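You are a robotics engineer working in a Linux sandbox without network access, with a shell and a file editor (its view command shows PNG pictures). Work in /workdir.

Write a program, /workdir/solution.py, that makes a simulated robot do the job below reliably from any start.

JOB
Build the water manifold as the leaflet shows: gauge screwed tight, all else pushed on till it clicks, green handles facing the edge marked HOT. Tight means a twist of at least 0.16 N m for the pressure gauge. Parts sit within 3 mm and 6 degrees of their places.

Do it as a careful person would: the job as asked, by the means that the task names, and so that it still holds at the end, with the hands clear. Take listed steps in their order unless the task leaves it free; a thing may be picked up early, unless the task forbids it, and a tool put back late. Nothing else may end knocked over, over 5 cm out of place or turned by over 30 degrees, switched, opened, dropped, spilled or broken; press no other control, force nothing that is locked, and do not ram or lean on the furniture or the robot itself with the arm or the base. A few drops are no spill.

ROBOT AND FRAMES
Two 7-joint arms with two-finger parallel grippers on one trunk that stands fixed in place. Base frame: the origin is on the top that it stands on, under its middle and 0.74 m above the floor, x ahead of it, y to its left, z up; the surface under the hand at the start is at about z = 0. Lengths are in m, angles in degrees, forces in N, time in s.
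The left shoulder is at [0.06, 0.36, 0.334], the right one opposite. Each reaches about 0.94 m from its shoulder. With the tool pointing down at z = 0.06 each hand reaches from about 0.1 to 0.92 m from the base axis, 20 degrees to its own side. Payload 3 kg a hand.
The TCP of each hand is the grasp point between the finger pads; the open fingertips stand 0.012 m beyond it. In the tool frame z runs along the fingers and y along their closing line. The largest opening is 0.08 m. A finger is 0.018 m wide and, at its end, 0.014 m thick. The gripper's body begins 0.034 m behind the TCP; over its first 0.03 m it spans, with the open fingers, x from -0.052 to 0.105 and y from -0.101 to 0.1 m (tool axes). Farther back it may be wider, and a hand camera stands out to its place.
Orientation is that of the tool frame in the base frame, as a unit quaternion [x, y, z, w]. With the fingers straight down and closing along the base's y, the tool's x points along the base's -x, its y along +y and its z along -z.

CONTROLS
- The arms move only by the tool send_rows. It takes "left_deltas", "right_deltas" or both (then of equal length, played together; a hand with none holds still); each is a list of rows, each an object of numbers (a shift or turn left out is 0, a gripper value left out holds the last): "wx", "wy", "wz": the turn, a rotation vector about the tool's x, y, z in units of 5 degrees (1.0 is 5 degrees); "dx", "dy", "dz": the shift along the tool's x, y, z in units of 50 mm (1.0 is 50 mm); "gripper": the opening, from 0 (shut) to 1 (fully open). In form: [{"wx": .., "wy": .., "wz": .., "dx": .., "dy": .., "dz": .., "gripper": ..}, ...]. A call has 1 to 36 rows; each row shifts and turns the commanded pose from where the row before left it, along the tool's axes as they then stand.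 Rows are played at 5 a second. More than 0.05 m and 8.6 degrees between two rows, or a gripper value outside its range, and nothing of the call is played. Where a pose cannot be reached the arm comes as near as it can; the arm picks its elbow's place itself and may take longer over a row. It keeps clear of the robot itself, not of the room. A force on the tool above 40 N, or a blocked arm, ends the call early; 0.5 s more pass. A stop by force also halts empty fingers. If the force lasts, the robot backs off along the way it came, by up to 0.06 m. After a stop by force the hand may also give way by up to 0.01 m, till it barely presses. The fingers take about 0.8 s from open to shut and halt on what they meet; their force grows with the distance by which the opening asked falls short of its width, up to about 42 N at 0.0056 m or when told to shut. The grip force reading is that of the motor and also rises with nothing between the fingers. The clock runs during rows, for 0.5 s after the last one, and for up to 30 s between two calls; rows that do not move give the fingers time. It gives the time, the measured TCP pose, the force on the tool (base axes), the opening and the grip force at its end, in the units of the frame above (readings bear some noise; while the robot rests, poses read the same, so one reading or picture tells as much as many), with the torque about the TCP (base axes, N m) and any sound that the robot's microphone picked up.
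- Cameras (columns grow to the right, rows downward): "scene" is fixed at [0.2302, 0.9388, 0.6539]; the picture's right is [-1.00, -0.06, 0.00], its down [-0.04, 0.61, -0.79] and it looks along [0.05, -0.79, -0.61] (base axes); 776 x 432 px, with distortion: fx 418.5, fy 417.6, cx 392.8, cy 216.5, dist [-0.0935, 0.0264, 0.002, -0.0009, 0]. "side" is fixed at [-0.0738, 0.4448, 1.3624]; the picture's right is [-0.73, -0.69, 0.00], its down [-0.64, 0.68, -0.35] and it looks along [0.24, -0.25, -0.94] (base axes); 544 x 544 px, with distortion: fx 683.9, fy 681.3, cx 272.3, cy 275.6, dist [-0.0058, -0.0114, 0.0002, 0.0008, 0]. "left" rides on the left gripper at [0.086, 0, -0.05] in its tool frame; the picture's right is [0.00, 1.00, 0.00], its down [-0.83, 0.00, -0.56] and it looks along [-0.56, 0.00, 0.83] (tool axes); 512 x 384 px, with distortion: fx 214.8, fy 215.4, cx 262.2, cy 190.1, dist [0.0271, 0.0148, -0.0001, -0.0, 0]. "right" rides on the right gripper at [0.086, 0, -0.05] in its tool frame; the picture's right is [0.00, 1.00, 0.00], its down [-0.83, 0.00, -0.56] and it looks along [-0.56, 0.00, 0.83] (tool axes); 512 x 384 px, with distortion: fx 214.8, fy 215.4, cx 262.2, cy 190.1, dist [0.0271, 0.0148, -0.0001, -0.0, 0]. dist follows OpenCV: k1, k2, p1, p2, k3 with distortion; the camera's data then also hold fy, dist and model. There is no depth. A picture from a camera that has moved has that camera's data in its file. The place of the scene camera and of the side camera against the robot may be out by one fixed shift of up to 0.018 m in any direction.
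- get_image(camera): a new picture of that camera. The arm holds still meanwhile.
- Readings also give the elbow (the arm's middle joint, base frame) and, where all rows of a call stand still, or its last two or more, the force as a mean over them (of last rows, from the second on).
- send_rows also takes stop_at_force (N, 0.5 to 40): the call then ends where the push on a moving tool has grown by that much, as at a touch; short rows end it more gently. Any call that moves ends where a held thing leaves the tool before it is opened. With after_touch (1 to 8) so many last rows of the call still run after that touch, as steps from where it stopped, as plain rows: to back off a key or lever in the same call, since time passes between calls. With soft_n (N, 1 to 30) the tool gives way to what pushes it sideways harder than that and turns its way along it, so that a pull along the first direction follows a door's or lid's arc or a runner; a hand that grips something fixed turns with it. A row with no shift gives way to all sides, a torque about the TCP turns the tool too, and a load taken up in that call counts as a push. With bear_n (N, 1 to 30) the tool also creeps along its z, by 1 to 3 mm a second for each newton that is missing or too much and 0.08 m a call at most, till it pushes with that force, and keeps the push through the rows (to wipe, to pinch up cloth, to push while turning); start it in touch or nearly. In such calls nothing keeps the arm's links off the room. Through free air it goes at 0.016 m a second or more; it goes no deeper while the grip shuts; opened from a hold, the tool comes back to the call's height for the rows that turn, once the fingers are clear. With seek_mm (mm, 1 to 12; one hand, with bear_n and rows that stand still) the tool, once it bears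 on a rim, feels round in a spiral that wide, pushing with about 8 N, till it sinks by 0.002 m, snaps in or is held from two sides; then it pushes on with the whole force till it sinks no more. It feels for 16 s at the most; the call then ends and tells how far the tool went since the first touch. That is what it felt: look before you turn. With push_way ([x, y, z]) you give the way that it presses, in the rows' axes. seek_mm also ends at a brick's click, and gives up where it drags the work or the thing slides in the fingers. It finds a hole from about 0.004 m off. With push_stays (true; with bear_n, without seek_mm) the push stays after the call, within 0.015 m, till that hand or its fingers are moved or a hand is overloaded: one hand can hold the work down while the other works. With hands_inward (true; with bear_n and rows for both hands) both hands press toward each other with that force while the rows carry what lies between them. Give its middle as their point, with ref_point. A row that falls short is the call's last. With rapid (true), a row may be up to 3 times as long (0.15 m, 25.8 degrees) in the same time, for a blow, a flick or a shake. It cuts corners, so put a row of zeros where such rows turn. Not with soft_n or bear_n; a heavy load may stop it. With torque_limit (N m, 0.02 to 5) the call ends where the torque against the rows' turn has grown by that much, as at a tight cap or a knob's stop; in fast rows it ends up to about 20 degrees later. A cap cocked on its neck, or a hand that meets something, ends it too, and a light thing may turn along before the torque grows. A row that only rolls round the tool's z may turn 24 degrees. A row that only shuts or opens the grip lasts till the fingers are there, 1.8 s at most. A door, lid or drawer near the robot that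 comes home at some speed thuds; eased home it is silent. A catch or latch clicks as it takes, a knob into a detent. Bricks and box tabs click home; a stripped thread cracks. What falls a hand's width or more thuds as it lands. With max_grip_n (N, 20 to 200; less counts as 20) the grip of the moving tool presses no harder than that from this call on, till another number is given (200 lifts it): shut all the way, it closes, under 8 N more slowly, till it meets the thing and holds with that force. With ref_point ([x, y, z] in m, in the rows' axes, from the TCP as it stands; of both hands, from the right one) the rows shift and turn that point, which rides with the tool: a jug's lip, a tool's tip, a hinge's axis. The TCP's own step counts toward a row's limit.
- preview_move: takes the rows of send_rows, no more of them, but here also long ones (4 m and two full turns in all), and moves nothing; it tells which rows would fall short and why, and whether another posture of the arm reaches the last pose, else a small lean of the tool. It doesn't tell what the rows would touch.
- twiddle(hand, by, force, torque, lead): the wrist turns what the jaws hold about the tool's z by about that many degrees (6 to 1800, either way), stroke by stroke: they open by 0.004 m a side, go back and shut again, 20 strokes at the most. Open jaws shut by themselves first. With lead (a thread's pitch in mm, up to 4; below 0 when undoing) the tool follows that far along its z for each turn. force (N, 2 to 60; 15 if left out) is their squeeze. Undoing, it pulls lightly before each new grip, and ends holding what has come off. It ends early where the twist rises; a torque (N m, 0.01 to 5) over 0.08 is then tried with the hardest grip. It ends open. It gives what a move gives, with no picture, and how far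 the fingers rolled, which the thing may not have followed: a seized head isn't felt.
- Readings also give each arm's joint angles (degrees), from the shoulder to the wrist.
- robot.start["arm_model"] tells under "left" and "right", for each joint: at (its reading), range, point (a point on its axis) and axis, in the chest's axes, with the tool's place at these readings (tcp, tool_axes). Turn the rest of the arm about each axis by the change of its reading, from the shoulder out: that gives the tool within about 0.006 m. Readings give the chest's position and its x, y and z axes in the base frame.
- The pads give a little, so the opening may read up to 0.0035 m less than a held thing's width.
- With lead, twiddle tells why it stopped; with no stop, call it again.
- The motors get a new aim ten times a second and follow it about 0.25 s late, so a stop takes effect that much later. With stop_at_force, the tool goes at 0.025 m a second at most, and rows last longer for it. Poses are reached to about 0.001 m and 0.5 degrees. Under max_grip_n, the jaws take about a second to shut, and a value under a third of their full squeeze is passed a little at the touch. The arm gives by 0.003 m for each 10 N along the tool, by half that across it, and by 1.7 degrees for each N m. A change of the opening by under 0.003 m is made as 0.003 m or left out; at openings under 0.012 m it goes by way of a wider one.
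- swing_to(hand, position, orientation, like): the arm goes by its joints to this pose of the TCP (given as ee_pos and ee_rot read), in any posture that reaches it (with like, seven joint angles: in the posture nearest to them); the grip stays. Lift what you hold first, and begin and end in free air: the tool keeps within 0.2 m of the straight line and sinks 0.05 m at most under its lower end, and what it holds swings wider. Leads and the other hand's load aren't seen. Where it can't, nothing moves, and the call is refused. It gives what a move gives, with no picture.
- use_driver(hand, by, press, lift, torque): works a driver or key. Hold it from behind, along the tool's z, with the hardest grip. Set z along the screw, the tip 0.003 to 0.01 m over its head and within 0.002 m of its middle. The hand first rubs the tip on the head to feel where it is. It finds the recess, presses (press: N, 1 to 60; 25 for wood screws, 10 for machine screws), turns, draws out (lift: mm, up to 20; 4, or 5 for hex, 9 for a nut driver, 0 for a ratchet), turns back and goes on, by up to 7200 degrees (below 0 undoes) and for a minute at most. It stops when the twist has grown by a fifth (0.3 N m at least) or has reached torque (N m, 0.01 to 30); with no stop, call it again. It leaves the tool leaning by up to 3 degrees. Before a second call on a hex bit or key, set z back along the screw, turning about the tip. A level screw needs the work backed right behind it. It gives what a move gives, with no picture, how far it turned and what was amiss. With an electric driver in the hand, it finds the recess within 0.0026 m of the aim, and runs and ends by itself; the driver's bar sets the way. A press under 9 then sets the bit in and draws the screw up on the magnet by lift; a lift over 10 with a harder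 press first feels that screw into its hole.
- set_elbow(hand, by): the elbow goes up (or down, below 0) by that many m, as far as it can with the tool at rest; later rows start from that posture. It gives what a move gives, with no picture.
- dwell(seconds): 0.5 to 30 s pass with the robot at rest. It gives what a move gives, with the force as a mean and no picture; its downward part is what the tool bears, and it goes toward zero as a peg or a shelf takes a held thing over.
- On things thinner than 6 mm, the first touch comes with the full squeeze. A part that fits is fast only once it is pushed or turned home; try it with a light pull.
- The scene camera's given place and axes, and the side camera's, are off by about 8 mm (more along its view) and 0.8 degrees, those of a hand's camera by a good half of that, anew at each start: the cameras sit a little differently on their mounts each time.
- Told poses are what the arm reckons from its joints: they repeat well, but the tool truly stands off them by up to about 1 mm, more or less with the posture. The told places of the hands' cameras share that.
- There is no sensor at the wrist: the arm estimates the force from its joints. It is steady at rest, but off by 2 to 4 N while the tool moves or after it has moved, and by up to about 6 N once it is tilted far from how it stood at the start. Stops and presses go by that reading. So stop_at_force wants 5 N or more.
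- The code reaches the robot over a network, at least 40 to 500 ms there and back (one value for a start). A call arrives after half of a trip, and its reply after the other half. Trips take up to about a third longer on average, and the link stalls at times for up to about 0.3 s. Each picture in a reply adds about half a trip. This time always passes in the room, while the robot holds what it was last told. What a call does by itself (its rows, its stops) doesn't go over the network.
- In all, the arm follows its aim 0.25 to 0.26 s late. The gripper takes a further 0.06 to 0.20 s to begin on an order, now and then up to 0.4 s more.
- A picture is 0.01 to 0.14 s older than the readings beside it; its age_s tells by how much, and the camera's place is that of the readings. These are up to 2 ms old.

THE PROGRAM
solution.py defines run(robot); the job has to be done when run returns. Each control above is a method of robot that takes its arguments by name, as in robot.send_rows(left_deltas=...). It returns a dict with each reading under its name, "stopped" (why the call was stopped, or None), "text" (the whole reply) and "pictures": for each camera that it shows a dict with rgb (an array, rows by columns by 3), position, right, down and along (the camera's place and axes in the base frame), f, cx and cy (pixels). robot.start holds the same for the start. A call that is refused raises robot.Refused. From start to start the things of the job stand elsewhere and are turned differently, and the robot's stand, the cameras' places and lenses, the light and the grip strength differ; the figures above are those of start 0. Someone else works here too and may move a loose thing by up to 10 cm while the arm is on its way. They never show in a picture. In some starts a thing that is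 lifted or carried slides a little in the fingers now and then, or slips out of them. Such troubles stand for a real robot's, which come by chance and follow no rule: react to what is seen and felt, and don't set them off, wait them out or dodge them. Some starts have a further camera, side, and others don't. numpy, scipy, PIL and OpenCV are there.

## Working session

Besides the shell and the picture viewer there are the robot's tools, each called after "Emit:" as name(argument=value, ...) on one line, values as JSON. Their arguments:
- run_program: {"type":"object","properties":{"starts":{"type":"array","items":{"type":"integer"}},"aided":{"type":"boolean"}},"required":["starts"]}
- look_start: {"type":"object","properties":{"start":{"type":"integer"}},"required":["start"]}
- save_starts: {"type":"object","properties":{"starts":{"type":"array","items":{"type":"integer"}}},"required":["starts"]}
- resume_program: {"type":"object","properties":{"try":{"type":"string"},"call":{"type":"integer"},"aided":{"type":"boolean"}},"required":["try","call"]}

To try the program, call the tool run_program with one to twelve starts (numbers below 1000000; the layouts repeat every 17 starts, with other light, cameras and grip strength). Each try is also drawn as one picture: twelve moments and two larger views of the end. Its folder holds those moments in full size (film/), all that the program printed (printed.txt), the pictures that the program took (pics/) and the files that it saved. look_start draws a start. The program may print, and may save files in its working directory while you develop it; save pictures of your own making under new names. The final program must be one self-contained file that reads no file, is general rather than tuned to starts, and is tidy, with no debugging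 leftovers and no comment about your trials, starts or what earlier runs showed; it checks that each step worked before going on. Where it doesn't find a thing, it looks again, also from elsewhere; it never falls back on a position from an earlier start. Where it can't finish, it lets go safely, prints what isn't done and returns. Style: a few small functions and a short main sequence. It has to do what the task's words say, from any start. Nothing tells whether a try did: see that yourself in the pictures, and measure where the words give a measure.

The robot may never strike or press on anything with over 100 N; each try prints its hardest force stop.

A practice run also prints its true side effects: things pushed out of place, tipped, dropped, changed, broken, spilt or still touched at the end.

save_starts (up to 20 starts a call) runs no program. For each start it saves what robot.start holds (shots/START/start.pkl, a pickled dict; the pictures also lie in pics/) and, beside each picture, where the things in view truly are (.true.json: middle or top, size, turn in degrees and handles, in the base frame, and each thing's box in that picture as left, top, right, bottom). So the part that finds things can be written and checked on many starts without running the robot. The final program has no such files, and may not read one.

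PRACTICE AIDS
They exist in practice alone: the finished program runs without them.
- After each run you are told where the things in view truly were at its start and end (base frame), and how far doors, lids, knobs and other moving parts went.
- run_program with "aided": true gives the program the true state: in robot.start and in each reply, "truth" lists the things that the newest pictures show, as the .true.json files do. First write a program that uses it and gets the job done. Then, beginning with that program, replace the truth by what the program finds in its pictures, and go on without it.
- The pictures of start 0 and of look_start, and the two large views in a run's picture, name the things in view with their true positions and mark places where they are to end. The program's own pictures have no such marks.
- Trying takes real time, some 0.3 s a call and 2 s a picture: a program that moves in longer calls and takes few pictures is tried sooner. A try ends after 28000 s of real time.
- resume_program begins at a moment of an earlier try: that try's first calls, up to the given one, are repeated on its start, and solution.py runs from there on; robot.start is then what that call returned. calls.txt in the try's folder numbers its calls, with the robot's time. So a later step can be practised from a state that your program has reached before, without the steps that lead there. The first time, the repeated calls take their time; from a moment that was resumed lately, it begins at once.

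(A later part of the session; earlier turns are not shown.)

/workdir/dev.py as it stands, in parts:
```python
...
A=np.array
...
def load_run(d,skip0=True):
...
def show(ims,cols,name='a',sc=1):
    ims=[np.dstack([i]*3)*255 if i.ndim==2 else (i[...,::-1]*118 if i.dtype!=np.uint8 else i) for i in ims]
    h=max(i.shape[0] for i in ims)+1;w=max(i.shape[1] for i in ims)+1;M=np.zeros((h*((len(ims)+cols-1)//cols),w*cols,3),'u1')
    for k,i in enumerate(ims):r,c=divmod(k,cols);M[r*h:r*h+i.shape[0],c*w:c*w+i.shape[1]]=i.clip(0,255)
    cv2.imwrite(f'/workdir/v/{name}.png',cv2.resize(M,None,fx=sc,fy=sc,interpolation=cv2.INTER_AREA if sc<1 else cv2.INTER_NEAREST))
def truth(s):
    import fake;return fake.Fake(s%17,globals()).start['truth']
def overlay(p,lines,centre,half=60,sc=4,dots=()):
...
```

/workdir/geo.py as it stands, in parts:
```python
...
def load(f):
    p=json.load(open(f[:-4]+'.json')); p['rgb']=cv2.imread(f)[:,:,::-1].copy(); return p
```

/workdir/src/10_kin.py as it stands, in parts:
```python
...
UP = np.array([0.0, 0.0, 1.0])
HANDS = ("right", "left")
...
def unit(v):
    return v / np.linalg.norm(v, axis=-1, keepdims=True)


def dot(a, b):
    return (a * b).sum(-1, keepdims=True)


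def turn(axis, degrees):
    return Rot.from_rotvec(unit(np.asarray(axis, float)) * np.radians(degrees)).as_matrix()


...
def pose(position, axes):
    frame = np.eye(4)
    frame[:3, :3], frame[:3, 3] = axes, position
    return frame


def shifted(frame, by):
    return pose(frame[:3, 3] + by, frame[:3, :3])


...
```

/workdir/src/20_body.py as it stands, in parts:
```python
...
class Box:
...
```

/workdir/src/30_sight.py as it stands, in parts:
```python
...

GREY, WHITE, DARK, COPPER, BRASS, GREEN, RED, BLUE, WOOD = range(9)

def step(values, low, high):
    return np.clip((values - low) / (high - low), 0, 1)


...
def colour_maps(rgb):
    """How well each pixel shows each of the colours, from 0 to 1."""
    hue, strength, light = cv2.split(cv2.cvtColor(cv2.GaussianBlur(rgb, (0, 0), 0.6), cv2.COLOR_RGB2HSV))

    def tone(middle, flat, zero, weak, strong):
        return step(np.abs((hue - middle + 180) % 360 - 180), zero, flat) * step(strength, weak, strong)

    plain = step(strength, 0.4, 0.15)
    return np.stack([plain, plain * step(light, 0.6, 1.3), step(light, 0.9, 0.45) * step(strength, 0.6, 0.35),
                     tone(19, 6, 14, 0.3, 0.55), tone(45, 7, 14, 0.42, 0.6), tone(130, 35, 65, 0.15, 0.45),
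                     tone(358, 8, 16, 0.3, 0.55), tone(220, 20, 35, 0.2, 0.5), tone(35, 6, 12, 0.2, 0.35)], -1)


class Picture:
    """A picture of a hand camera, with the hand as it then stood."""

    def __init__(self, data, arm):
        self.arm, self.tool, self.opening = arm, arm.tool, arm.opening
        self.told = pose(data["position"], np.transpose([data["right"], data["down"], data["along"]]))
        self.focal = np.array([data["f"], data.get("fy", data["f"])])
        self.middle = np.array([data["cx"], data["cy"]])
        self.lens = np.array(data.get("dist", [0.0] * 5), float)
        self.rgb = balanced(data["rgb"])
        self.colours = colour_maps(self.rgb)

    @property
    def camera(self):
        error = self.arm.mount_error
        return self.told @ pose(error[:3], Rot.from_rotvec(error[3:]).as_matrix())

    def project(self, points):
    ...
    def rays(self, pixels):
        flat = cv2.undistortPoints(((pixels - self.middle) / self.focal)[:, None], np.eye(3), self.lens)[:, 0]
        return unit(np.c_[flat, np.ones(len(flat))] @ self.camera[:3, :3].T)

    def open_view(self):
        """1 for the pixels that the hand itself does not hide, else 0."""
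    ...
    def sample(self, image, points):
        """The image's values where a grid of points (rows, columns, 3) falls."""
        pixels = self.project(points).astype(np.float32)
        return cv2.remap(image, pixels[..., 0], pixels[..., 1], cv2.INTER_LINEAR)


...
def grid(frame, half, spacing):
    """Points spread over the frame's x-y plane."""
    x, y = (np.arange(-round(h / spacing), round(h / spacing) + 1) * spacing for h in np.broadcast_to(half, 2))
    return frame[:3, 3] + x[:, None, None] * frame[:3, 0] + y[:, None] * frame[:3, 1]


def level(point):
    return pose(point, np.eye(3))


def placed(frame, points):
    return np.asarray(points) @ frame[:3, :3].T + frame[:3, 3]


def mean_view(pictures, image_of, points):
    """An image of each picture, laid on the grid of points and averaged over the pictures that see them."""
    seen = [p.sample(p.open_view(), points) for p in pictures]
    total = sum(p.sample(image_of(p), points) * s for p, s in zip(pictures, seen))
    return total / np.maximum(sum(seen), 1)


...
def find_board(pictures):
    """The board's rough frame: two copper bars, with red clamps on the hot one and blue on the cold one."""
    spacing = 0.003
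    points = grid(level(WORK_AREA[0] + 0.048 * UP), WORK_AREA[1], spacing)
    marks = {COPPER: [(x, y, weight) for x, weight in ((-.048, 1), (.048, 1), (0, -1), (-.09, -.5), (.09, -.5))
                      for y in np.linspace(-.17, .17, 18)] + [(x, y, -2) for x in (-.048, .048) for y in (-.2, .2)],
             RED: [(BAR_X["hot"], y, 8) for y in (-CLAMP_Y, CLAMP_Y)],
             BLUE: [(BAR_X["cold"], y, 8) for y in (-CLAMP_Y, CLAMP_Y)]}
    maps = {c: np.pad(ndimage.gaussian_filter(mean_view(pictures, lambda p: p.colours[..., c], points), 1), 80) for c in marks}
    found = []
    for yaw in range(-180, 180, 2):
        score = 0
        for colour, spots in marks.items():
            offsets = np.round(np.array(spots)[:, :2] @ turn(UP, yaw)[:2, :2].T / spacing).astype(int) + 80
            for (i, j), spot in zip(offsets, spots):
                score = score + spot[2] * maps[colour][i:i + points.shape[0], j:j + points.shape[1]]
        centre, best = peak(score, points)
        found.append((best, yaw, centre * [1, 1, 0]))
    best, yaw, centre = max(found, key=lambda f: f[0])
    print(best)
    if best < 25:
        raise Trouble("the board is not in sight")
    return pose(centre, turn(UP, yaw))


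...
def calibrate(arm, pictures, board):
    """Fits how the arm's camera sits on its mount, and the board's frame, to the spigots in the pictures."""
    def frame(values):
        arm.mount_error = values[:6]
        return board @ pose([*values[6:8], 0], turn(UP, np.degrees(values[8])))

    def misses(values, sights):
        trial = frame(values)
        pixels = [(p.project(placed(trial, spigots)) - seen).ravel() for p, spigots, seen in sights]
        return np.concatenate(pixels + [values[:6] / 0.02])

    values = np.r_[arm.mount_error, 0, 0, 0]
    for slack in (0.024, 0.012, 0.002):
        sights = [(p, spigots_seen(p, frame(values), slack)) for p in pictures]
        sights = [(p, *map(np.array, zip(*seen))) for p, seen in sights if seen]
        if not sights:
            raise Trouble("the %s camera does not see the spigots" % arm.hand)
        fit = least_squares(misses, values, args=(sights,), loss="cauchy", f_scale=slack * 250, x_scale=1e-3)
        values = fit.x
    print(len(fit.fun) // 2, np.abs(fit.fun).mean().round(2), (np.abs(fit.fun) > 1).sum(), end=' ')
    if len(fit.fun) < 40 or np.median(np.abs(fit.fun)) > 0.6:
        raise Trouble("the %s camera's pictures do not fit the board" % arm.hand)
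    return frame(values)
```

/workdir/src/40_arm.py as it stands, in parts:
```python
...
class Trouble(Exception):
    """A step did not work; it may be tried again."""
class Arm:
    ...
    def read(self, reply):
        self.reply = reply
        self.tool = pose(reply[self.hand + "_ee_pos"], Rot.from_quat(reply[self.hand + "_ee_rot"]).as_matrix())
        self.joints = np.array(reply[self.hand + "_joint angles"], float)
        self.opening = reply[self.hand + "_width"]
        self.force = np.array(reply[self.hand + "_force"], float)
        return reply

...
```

```bash
cd /workdir && python - <<'E'
s=open('src/30_sight.py').read()
a=s.index('    plain = step(');b=s.index('class Picture')
s=s[:a]+'''    plain = step(strength, 0.45, 0.2)
    return np.stack([plain, step(light, 1.0, 0.6) * step(strength, 0.6, 0.35), tone(21, 4, 10, 0.35, 0.52),
                     tone(40, 6, 12, 0.43, 0.53), tone(125, 35, 60, 0.1, 0.25), tone(2, 8, 15, 0.3, 0.55),
                     tone(222, 20, 35, 0.2, 0.45), 1 - plain], -1)


'''+s[b:]
s=s.replace("GREY, WHITE, DARK, COPPER, BRASS, GREEN, RED, BLUE, WOOD = range(9)","GREY, DARK, COPPER, BRASS, GREEN, RED, BLUE, COLOURED = range(8)")
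s=s.replace("    print(best)\n","").replace("    print(len(fit.fun) // 2, np.abs(fit.fun).mean().round(2), (np.abs(fit.fun) > 1).sum(), end=' ')\n","")
s=s.replace('''        self.colours = colour_maps(self.rgb)
''','''        self.colours = colour_maps(self.rgb)
        self.shades = cv2.GaussianBlur(np.log(self.rgb + 0.15), (0, 0), 0.7)
''')
s+='''
# ---------------------------------------------------------------- the leaflet's stand

LEAFLET_WIDTH, LEAFLET_HEIGHT, LEAFLET_LEAN = 0.42, 0.31, 30


def crossings(a, b):
    """Points in space where the rays of like features in two pictures meet."""
    sift = cv2.SIFT_create(contrastThreshold=0.02)
    (spots_a, marks_a), (spots_b, marks_b) = (
        sift.detectAndCompute(np.clip(p.rgb.mean(2) * 128, 0, 255).astype(np.uint8), p.open_view().astype(np.uint8))
        for p in (a, b))
    pairs = cv2.BFMatcher(crossCheck=True).match(marks_a, marks_b)
    rays_a = a.rays(np.array([spots_a[pair.queryIdx].pt for pair in pairs]))
    rays_b = b.rays(np.array([spots_b[pair.trainIdx].pt for pair in pairs]))
    across, baseline = np.cross(rays_a, rays_b), b.camera[:3, 3] - a.camera[:3, 3]
    points = a.camera[:3, 3] + rays_a * dot(np.cross(baseline, rays_b), across) / dot(across, across)
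    return points[np.abs(unit(across) @ baseline) < 0.005]


def find_leaflet(pictures):
    """The leaning leaflet and the stand behind it, as a box."""
    points = np.vstack([crossings(a, b) for a, b in zip(pictures, pictures[1:])])
    points = points[(points[:, 2] > 0) & (points[:, 2] < 0.28)]
    planes = []
    for yaw in np.arange(-90, 90, 0.5):
        axes = turn(UP, yaw) @ turn([0, 1, 0], LEAFLET_LEAN)
        alike = np.abs(np.subtract.outer(points @ axes[:, 0], points @ axes[:, 0])) < 0.004
        planes.append((points[alike[alike.sum(1).argmax()]], axes))
    printed, axes = max(planes, key=lambda plane: len(plane[0]))
    if len(printed) < 30:
        raise Trouble("the leaflet is not in sight")
    foot = axes @ np.r_[np.mean(printed @ axes[:, 0]), np.percentile(printed @ axes[:, 1], [3, 97]).mean(), 0]
    foot -= axes[:, 2] * foot[2] / axes[2, 2]
    sheet = grid(pose(foot + 0.08 * axes[:, 2], axes[:, [2, 1, 0]]), (0.06, LEAFLET_WIDTH / 2 + 0.08), 0.002)
    edges = np.median(ndimage.gaussian_filter(mean_view(pictures, lambda p: p.rgb.mean(2), sheet), 2, order=(0, 1)), 0)
    pairs = np.sqrt(np.abs(edges[:81])) + np.sqrt(np.abs(edges[-81:]))
    foot += axes[:, 1] * 0.002 * (pairs.argmax() - 40)
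    return Box(foot + axes @ [0.06, 0, LEAFLET_HEIGHT / 2], axes, (0.064, LEAFLET_WIDTH / 2 + 0.005, LEAFLET_HEIGHT / 2))

'''
open('src/30_sight.py','w').write(s)
E
cat > src/35_parts.py <<'E'

# ---------------------------------------------------------------- the parts

@dataclass(eq=False)
class Kind:
    """A kind of part. Its frame lies at its foot, with z along it and x toward the handle, if it has one."""
    name: str
    outline: list  # from the foot's middle to the top's: (radius, height, colour of the surface that ends there)
    body: tuple  # where it is widest and is held: (radius, from height, to height, colour)
    stands_at: float = 0.0
    handle: Box = None

    def __post_init__(self):
        self.radius, self.length = max(r for r, _, _ in self.outline), self.outline[-1][1]
        self.rims, self.flanks = [], []
        ends = [np.array([r, 0.0, z]) for r, z, _ in [(0, 0, None)] + self.outline]
        faces = [(unit(b - a), np.cross([0, 1, 0], unit(b - a)), colour)
                 for a, b, (_, _, colour) in zip(ends, ends[1:], self.outline)]
        for k, (way, normal, colour) in enumerate(faces):
            if colour is None:
                continue
            for end, inward, j in ((ends[k], way, k - 1), (ends[k + 1], -way, k + 1)):
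                if end[0]:
                    beyond = faces[j][1] * (faces[j][2] == colour)
                    for spin in np.linspace(0, 360, 8 + int(end[0] / 0.0012), endpoint=False):
                        self.rims.append(np.r_[(np.array([end, [0, 1, 0], inward, normal, beyond]) @ turn(UP, spin).T).ravel(), colour])
            count = int((ends[k + 1] - ends[k])[2] / 0.005)
            self.flanks += [(*(ends[k] + t * (ends[k + 1] - ends[k]))[::2], colour) for t in (np.arange(count) + 0.5) / count]
        if self.handle:
            sides = [s * axis for axis in np.eye(3) for s in (-1, 1)]
            for normal, beyond in ((a, b) for a in sides for b in sides if a @ b == 0):
                along = np.cross(normal, beyond)
                for t in np.linspace(-0.7, 0.7, 6) if along[2] else [0]:
                    point = self.handle.centre + (normal + beyond + t * along) * self.handle.half
                    self.rims.append(np.r_[point, along, -beyond, normal, beyond, GREEN])
        self.rims, self.flanks = np.array(self.rims), np.array(self.flanks)

    def edges(self, eyes):
        """For each eye (n, 3) in the part's frame, its edges: points, inward steps, colours, and which are seen."""
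        rims = np.broadcast_to(self.rims, (len(eyes),) + self.rims.shape)
        point, along, inward, normal, beyond = (rims[..., k:k + 3] for k in range(0, 15, 3))
        sight = unit(eyes[:, None] - point)
        seen = (dot(normal, sight) > 0.1) & (dot(beyond, sight) <= 0)
        across = np.cross(along, sight)
        across *= np.sign(dot(across, inward)) / (np.linalg.norm(across, axis=-1, keepdims=True) + 1e-9)

        radius, height, colour = np.tile(self.flanks, (2, 1)).T[..., None]
        side = np.repeat([1, -1], len(self.flanks))[:, None]
        away = np.linalg.norm(eyes[:, None, :2], axis=-1, keepdims=True) + 1e-9
        toward, ratio = eyes[:, None] * [1, 1, 0] / away, np.minimum(radius / away, 1)
        out = ratio * toward + side * np.sqrt(1 - ratio ** 2) * np.cross(UP, toward)
        point = np.concatenate([point, radius * out + height * UP], 1)
        seen = np.concatenate([seen, ratio < 0.5], 1)[..., 0] & ~self.hides(point, eyes[:, None] - point)
        return point, np.concatenate([across, -out], 1), np.r_[self.rims[:, 15], colour[:, 0]].astype(int), seen

    def hides(self, points, ways):
        radius, low, high, _ = self.body
        limits = np.sort((np.array([low + 0.001, high - 0.001]) - points[..., 2:]) / (ways[..., 2:] + 1e-9), -1)
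        first, last = np.maximum(limits[..., :1], 0), limits[..., 1:]
        nearest = np.clip(-dot(points[..., :2], ways[..., :2]) / dot(ways[..., :2], ways[..., :2]), first, last)
        return (first < last)[..., 0] & (np.linalg.norm((points + nearest * ways)[..., :2], axis=-1) < radius - 0.0015)


COLLAR = [(.008, 0, None), (.012, 0, GREY), (.013, .0035, GREY)]
GAUGE = Kind("gauge", [(.006, 0, BRASS), (.006, .0265, BRASS), (.025, .0265, DARK), (.025, .0464, DARK),
                       (.023, .0464, None), (0, .0464, GREY)], (.025, .0265, .0464, GREY), stands_at=0.008)
STOP = Kind("end stop", COLLAR + [(.013, .026, BRASS), (.0095, .03, BRASS), (0, .03, BRASS)], (.013, 0, .026, BRASS))
VALVE = Kind("valve", COLLAR + [(.013, .0565, BRASS), (.012, .06, GREY), (.008, .06, GREY), (0, .06, COLOURED)],
             (.013, 0, .06, BRASS), handle=Box(np.array([.0225, 0, .022]), np.eye(3), np.array([.002, .0045, .015])))
ARRESTOR = Kind("arrestor", COLLAR + [(.013, .023, BRASS), (.011, .025, BRASS), (.011, .096, COPPER), (.006, .106, COPPER),
                                      (0, .106, COPPER)], (.011, 0, .096, COPPER))
BLUE_STUB, RED_STUB = (Kind(name, [(.0055, 0, DARK), (.008, 0, colour), (.008, .1, colour), (.0055, .1, colour), (0, .1, DARK)],
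                            (.008, 0, .1, colour)) for name, colour in (("blue stub", BLUE), ("red stub", RED)))


def likeness(kind, frames, pictures, blur=0.0):
    """How well the pictures show the kind's edges at each of the frames (n, 4, 4), from 0 to 1."""
    total, weight = np.zeros(len(frames)), np.zeros(len(frames))
    for picture in pictures:
        view = picture.open_view()
        middles = frames[:, :3, 3] + frames[:, :3, 2] * kind.length * 0.7
        inside = np.flatnonzero(picture.sample(view, middles[None])[0] > 0.5)
        if not len(inside):
            continue
        axes, feet = frames[inside, :3, :3], frames[inside, None, :3, 3]
        eyes = ((picture.camera[:3, 3] - feet) @ axes)[:, 0]
        point, inward, colour, seen = kind.edges(eyes)
        pixel = np.linalg.norm(eyes[:, None] - point, axis=-1, keepdims=True) / picture.focal[0]
        inner, outer = (picture.project((point + s * inward * np.maximum(1.3 * pixel, blur)) @ axes.swapaxes(1, 2) + feet)
                        .astype(np.float32) for s in (1, -1))
        seen &= (cv2.remap(view, inner, None, cv2.INTER_NEAREST) * cv2.remap(view, outer, None, cv2.INTER_NEAREST)) > 0
        (shade, member), (shade_out, member_out) = (
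            (cv2.remap(picture.shades, at, None, cv2.INTER_LINEAR),
             cv2.remap(picture.colours, at, None, cv2.INTER_LINEAR)[:, np.arange(len(colour)), colour]) for at in (inner, outer))
        contrast = np.linalg.norm(shade - shade_out, axis=-1)
        fits = member * (1 - 0.5 * member_out) * contrast / (contrast + 0.25)
        total[inside] += (fits * seen / pixel[..., 0]).sum(1)
        weight[inside] += ((seen + 0.03) / pixel[..., 0]).sum(1)
    return total / np.maximum(weight, 1e-9)


def refine(kind, frame, pictures, pivot, spread, rounds=7):
    """The frame that fits best near the given one, and its likeness.

    It may shift (m) along and turn (degrees) about the axes of the pivot frame, by about the six values of spread.
    """
    rng = np.random.default_rng(0)
    middle, width = np.zeros(6), np.array(spread, float)
    count = 40 * np.count_nonzero(spread)
    for blur in np.geomspace(max(spread[:3]) / 2, 0.0003, rounds):
        trials = middle + width * rng.normal(size=(count, 6))
        trials[0] = middle
        best = trials[np.argsort(-likeness(kind, varied(frame, pivot, trials), pictures, blur))[:count // 8]]
        middle, width = best.mean(0), 0.35 * width + 0.7 * best.std(0)
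    found = varied(frame, pivot, middle[None])
    return found[0], likeness(kind, found, pictures)[0]


def varied(frame, pivot, changes):
    moves = np.tile(np.eye(4), (len(changes), 1, 1))
    moves[:, :3, 3], moves[:, :3, :3] = changes[:, :3], Rot.from_rotvec(changes[:, 3:], degrees=True).as_matrix()
    return pivot @ moves @ np.linalg.inv(pivot) @ frame


def turned_to_handle(kind, frame, pictures):
    """The frame, spun about its z till its x points to the handle."""
    if not kind.handle:
        return frame
    frames = varied(frame, frame, np.outer(np.arange(0, 360, 4), [0, 0, 0, 0, 0, 1]))
    spots = kind.handle.centre + np.outer(np.linspace(-0.012, 0.012, 7), UP)
    green = 0
    for picture in pictures:
        eyes = ((picture.camera[:3, 3] - frame[:3, 3]) @ frames[:, :3, :3])[:, None]
        shown = picture.sample(picture.colours[..., GREEN], spots @ frames[:, :3, :3].swapaxes(1, 2) + frame[:3, 3])
        green = green + ((shown - 0.1) * ~kind.hides(spots, eyes - spots)).sum(1)
    return frames[ndimage.gaussian_filter1d(green, 1.5, mode="wrap").argmax()]


def standing_parts(kind, pictures, points):
    """(frame, likeness) of whatever looks like the kind, standing upright on one of the grid's points."""
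    body = points + (kind.stands_at + 0.8 * kind.length) * UP
    shown = mean_view(pictures, lambda p: cv2.dilate(p.colours[..., kind.body[3]] * (1 if kind is not GAUGE else p.rgb[..., 1] > 1.2), np.ones((5, 5))), body)
    frames = np.array([level(p + kind.stands_at * UP) for p in points[shown > 0.4]]).reshape(-1, 4, 4)
    scores = np.concatenate([[]] + [likeness(kind, frames[k:k + 500], pictures, 0.002) for k in range(0, len(frames), 500)])
    found = []
    while len(found) < 9 and scores.max(initial=0) > 0.12:
        frame = turned_to_handle(kind, frames[scores.argmax()], pictures)
        found.append(refine(kind, frame, pictures, frame, [.002, .002, 0, 0, 0, 5 * bool(kind.handle)], 5))
        scores[np.linalg.norm(frames[:, :3, 3] - frame[:3, 3], axis=1) < 1.6 * kind.radius] = 0
    print(len(frames), end=' ')
    return found

E
cat > t.py <<'E'
from dev import *
import sys
C=pickle.load(open('cal.pkl','rb'))
for d in sorted(glob.glob('runs/013_start*'))[3:8:4]:
    arms,P=load_run(d);T=truth(int(d[-2:]))
    for h in HANDS:arms[h].mount_error=C[d][h]
    t=time.time();L=find_leaflet(P[:3]);print(d,L.centre,time.time()-t)
    g=grid(level(A([.32,.17,0])),(.27,.48),.003)
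    for kind in (GAUGE,STOP,VALVE,ARRESTOR,BLUE_STUB,RED_STUB):
        t=time.time();F=standing_parts(kind,P[3:],g);print(kind.name,len(kind.rims),round(time.time()-t,1),[(*(f[:2,3]*1e3).round().astype(int).tolist(),round(s,2).item())+((round(np.degrees(np.arctan2(f[1,0],f[0,0]))%360-270),) if kind.handle else ()) for f,s in F])
    print([(*(A(t['centre'][:2])*1e3-5.5*A([np.sin(np.radians(t['yaw'])),-np.cos(np.radians(t['yaw']))])).round().astype(int).tolist(),t['yaw']) for t in T if 'valve' in t['name']],[t['centre'][:2] for t in T if 'stop' in t['name']])
E
python t.py
```

```text
runs/013_start20 [0.638 0.293 0.104] 0.5898020267486572
5020 gauge 163 4.5 [(370, -195, 0.39), (88, -256, 0.23), (232, -129, 0.15), (117, 404, 0.15), (83, 436, 0.18), (288, -40, 0.14), (214, -63, 0.14), (115, -23, 0.13), (120, -286, 0.14)]
3202 end stop 152 5.8 [(299, 441, 0.41), (210, 446, 0.43), (437, 441, 0.38), (212, -50, 0.31), (229, -115, 0.29), (487, -15, 0.25), (486, -96, 0.24), (287, -51, 0.23), (126, -14, 0.24)]
2771 valve 250 9.0 [(490, -16, 0.44, -53), (213, -49, 0.44, -118), (488, -99, 0.44, -126), (286, -53, 0.41, -95), (228, -117, 0.42, -105), (126, -17, 0.36, -32), (299, 441, 0.15, -186), (477, -1, 0.16, 13), (533, 385, 0.14, -225)]
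3719 arrestor 216 9.3 [(235, -195, 0.4), (300, -194, 0.34), (359, 103, 0.18), (358, 182, 0.16), (358, 203, 0.16), (359, 159, 0.15), (359, 48, 0.15), (357, 129, 0.14), (358, 240, 0.13)]
385 blue stub 104 1.3 [(231, 530, 0.35), (341, 530, 0.32), (286, 580, 0.34), (232, 541, 0.16), (338, 540, 0.15)]
566 red stub 104 1.5 [(340, 580, 0.38), (231, 580, 0.37), (285, 530, 0.37), (338, 596, 0.16), (276, 524, 0.15), (294, 538, 0.13)]
[(126, -17, -90.0), (227, -117, -102.0), (286, -53, -90.0), (213, -50, -125.0), (489, -17, -54.0), (487, -98, -128.0)] [[0.209, 0.446], [0.299, 0.441]]
runs/013_start24 [0.591 0.176 0.104] 0.4320871829986572
5001 gauge 163 4.0 [(369, -195, 0.39), (87, -257, 0.22), (85, 433, 0.19), (530, 64, 0.19), (281, -130, 0.15), (88, 25, 0.18), (398, -45, 0.16), (121, 398, 0.16), (301, -46, 0.15)]
2873 end stop 152 4.8 [(200, 446, 0.44), (259, 454, 0.44), (413, 469, 0.38), (100, 26, 0.4), (114, -106, 0.33), (196, -56, 0.3), (397, -58, 0.28), (296, -56, 0.22), (101, -120, 0.18)]
2609 valve 250 8.4 [(296, -57, 0.46, -80), (197, -55, 0.46, -113), (397, -58, 0.44, -91), (113, -107, 0.46, -113), (286, -118, 0.37, -66), (101, 26, 0.45, -69), (259, 454, 0.2, -171), (113, 11, 0.16, -30), (485, 220, 0.15, -253)]
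3391 arrestor 216 9.5 [(234, -195, 0.41), (300, -195, 0.38), (357, 109, 0.18), (357, 187, 0.17), (359, 336, 0.16), (357, 257, 0.17), (358, 132, 0.15), (357, 218, 0.17), (358, 159, 0.17)]
517 blue stub 104 1.1 [(339, 530, 0.38), (229, 530, 0.39), (284, 580, 0.34), (209, 524, 0.13), (276, 570, 0.11), (275, 584, 0.16), (340, 525, 0.19)]
673 red stub 104 1.5 [(339, 580, 0.45), (283, 530, 0.39), (229, 580, 0.41), (277, 525, 0.17), (335, 592, 0.16), (240, 577, 0.12), (341, 571, 0.12), (292, 539, 0.17)]
[(101, 27, -71.0), (114, -107, -117.0), (198, -55, -121.0), (296, -57, -77.0), (397, -58, -89.0), (287, -118, -68.0)] [[0.201, 0.446], [0.26, 0.455]]
```

```bash
cd /workdir && python - <<'E'
s=open('src/30_sight.py').read()
s=s.replace("GREY, DARK, COPPER, BRASS, GREEN, RED, BLUE, COLOURED = range(8)","GREY, WHITE, DARK, COPPER, BRASS, GREEN, RED, BLUE, COLOURED = range(9)")
s=s.replace("""    return np.stack([plain, step(light, 1.0, 0.6) * step(strength, 0.6, 0.35), tone(21, 4, 10, 0.35, 0.52),
                     tone(40, 6, 12, 0.43, 0.53), tone(125, 35, 60, 0.1, 0.25), tone(2, 8, 15, 0.3, 0.55),
                     tone(222, 20, 35, 0.2, 0.45), 1 - plain], -1)""","""    return np.stack([plain, plain * step(light, 1.15, 1.5), step(light, 1.0, 0.6) * step(strength, 0.6, 0.35),
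                     tone(21, 4, 10, 0.35, 0.52), tone(40, 6, 12, 0.43, 0.53), tone(125, 35, 60, 0.1, 0.25),
                     tone(2, 8, 15, 0.3, 0.55), tone(222, 20, 35, 0.2, 0.45), 1 - plain], -1)""")
open('src/30_sight.py','w').write(s)
s=open('src/35_parts.py').read()
s=s.replace(" * (1 if kind is not GAUGE else p.rgb[..., 1] > 1.2)","").replace("(.025, .0265, .0464, GREY), stands","(.025, .0265, .0464, WHITE), stands")
open('src/35_parts.py','w').write(s)
E
cat > t.py <<'E'
from dev import *
import dataclasses
C=pickle.load(open('cal.pkl','rb'));cases=[]
for d in sorted(glob.glob('runs/013_start*'))[:6]:
    arms,P=load_run(d);T=truth(int(d[-2:]))
    for h in HANDS:arms[h].mount_error=C[d][h]
    for p in P:p.open_view=(lambda v:lambda:v)(p.open_view())
    Fs=[]
    for t in T:
        if 'valve' in t['name']:
            R=turn(UP,t['yaw']-90);Fs.append(pose(A(t['centre'])*[1,1,0]-.0055*R[:,0],R))
    cases.append((A(Fs),P[3:10]))
def sc(v):
    k=dataclasses.replace(VALVE,handle=Box(A([(v[0]+v[1])/2,0,(v[3]+v[4])/2])/1e3,np.eye(3),A([(v[1]-v[0])/2,v[2],(v[4]-v[3])/2])/1e3))
    k.rims=k.rims[k.rims[:,15]==GREEN];k.flanks=k.flanks[:0]
    return np.mean([likeness(k,F,P).mean() for F,P in cases])
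v=A([20.5,24.5,4.5,7,37.])
for st in (2,1,.5):
  for it in range(2):
    for i in range(5):
        c=[v+np.eye(5)[i]*st*a for a in(-1,0,1)];s=[sc(x) for x in c];v=c[int(np.argmax(s))]
  print(v,max(s))
arms,Q=load_run('runs/009_start11');arms['right'].mount_error=A([.00906,.00081,.00854,.0037,-.0005,.005])
def hb(F,v):
    return [placed(F,A([(x,s*v[2],z) for s,z in((1,v[3]),(1,v[4]),(-1,v[4]),(-1,v[3]),(1,v[3]))])/1e3) for x in v[:2]]
ims=[]
for q,(x,y,yaw) in ((Q[1],(.286,-.044,-88)),(Q[0],(.286,-.044,-88)),(Q[0],(.316,-.115,-73)),(Q[0],(.242,-.108,-116))):
    R=turn(UP,yaw-90);F=pose(A([x,y,0])-.0055*R[:,0],R);ims.append(overlay(q,hb(F,v),placed(F,[0,0,.03]),60,4))
show(ims,4)
E
python t.py
```

```text
[20.5 24.5  4.5 11.  41. ] 0.3880963578303441
[19.5 25.5  3.5 13.  43. ] 0.44269045172973476
[19.5 25.   4.  14.  44. ] 0.4624183419440426
```

View /workdir/v/a.png

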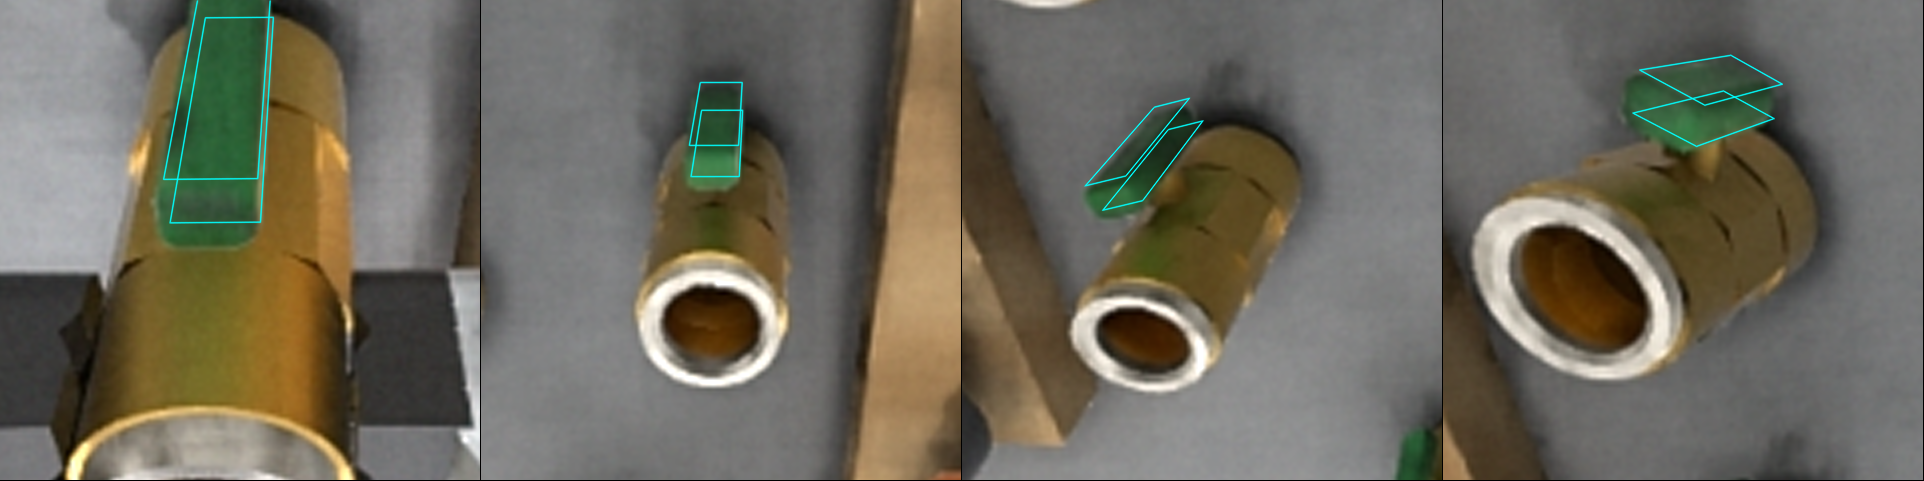

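```bash
cd /workdir && sed -i 's/^v=A(\[20.5,24.5,4.5,7,37.\])/v=A([19.5,24.5,4.5,15,47.])/; s/for st in (2,1,.5)/for st in (1,.5)/; s/for it in range(2)/for it in range(3)/' t.py && python t.py && sed -i 's/handle=Box(np.array(\[.0225, 0, .022\]), np.eye(3), np.array(\[.002, .0045, .015\]))/handle=Box(np.array([.022, 0, .031]), np.eye(3), np.array([.0025, .0045, .016]))/' src/35_parts.py && cat > t2.py <<'E'
from dev import *
C=pickle.load(open('cal.pkl','rb'))
for d in sorted(glob.glob('runs/013_start*')):
    arms,P=load_run(d);T=truth(int(d[-2:]));o=[]
    for h in HANDS:arms[h].mount_error=C[d][h]
    for t in T:
        if 'valve' in t['name']:
            R=turn(UP,t['yaw']-90);F=pose(A(t['centre'])*[1,1,0]-.0055*R[:,0],R)
            f=turned_to_handle(VALVE,shifted(F,[.001,.001,0]),P);f,s=refine(VALVE,f,P[3:],f,[.002,.002,0,0,0,5],5);D=np.linalg.inv(F)@f
            o.append((*(D[:2,3]*1e3).round(1).tolist(),round(np.degrees(np.arctan2(D[1,0],D[0,0]))),round(s,2).item()))
    print(d[-2:],o)
E
python t2.py
```

```text
[19.5 24.5  3.5 16.  46. ] 0.4698865226268256
[19.5 24.5  4.  16.  46. ] 0.4766026875554254
17 [(0.8, 0.2, -1, 0.43), (0.0, -1.0, -1, 0.45), (0.1, 0.3, -1, 0.52), (0.1, -0.6, 0, 0.42), (0.0, -0.8, -1, 0.48), (0.5, -0.6, 0, 0.45)]
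18 [(-1.0, -0.8, 4, 0.46), (-1.8, -1.2, 0, 0.44), (0.1, -0.2, -2, 0.48), (-0.2, -0.7, 0, 0.45), (0.0, -0.3, -2, 0.39), (0.1, -0.3, 2, 0.41)]
19 [(-1.5, 0.4, 2, 0.46), (0.4, 1.2, 22, 0.41), (0.0, 0.3, 0, 0.45), (0.0, 0.9, -1, 0.39), (0.1, 1.3, -1, 0.46), (-0.3, 1.0, 0, 0.4)]
20 [(-0.6, 0.3, 59, 0.36), (-0.8, -0.3, 0, 0.43), (-0.3, -0.4, -3, 0.43), (-0.4, -1.2, 2, 0.45), (-0.9, 0.1, 0, 0.46), (-0.6, -0.4, 1, 0.46)]
21 [(-0.1, 1.0, 15, 0.41), (-0.2, 0.4, -1, 0.44), (0.2, 0.3, -1, 0.5), (0.4, 0.4, 0, 0.42), (0.1, 1.0, 1, 0.46), (0.2, 0.9, -1, 0.47)]
22 [(-0.2, -0.7, 56, 0.41), (0.0, -0.5, -1, 0.46), (0.1, -0.2, 2, 0.45), (-0.1, 0.5, 0, 0.36), (-0.0, 0.0, -1, 0.46), (-0.2, 0.1, 1, 0.42)]
23 [(-0.6, -1.4, 0, 0.44), (-0.8, -1.4, 6, 0.42), (-1.0, -0.5, -2, 0.46), (-0.9, -0.8, 1, 0.4), (-1.3, -0.2, 1, 0.45), (-0.6, 0.2, -1, 0.42)]
24 [(0.2, 0.2, 2, 0.46), (0.6, 0.2, 2, 0.48), (0.4, 0.2, 3, 0.46), (0.8, 0.1, 1, 0.48), (0.6, 0.4, -2, 0.47), (0.6, -0.6, 1, 0.38)]
27 [(-0.9, 0.4, 0, 0.44), (-0.2, -0.7, 5, 0.45), (-1.2, 0.0, 2, 0.42), (-0.7, 0.9, -3, 0.45), (-0.6, 0.6, 0, 0.47), (-0.1, 0.4, 0, 0.42)]
32 [(-0.6, -0.2, -1, 0.47), (-0.8, -0.9, -2, 0.49), (-0.7, -0.1, -1, 0.48), (-1.1, -0.8, -1, 0.45), (-0.5, -1.2, 3, 0.46), (-0.7, -1.1, 0, 0.43)]
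```

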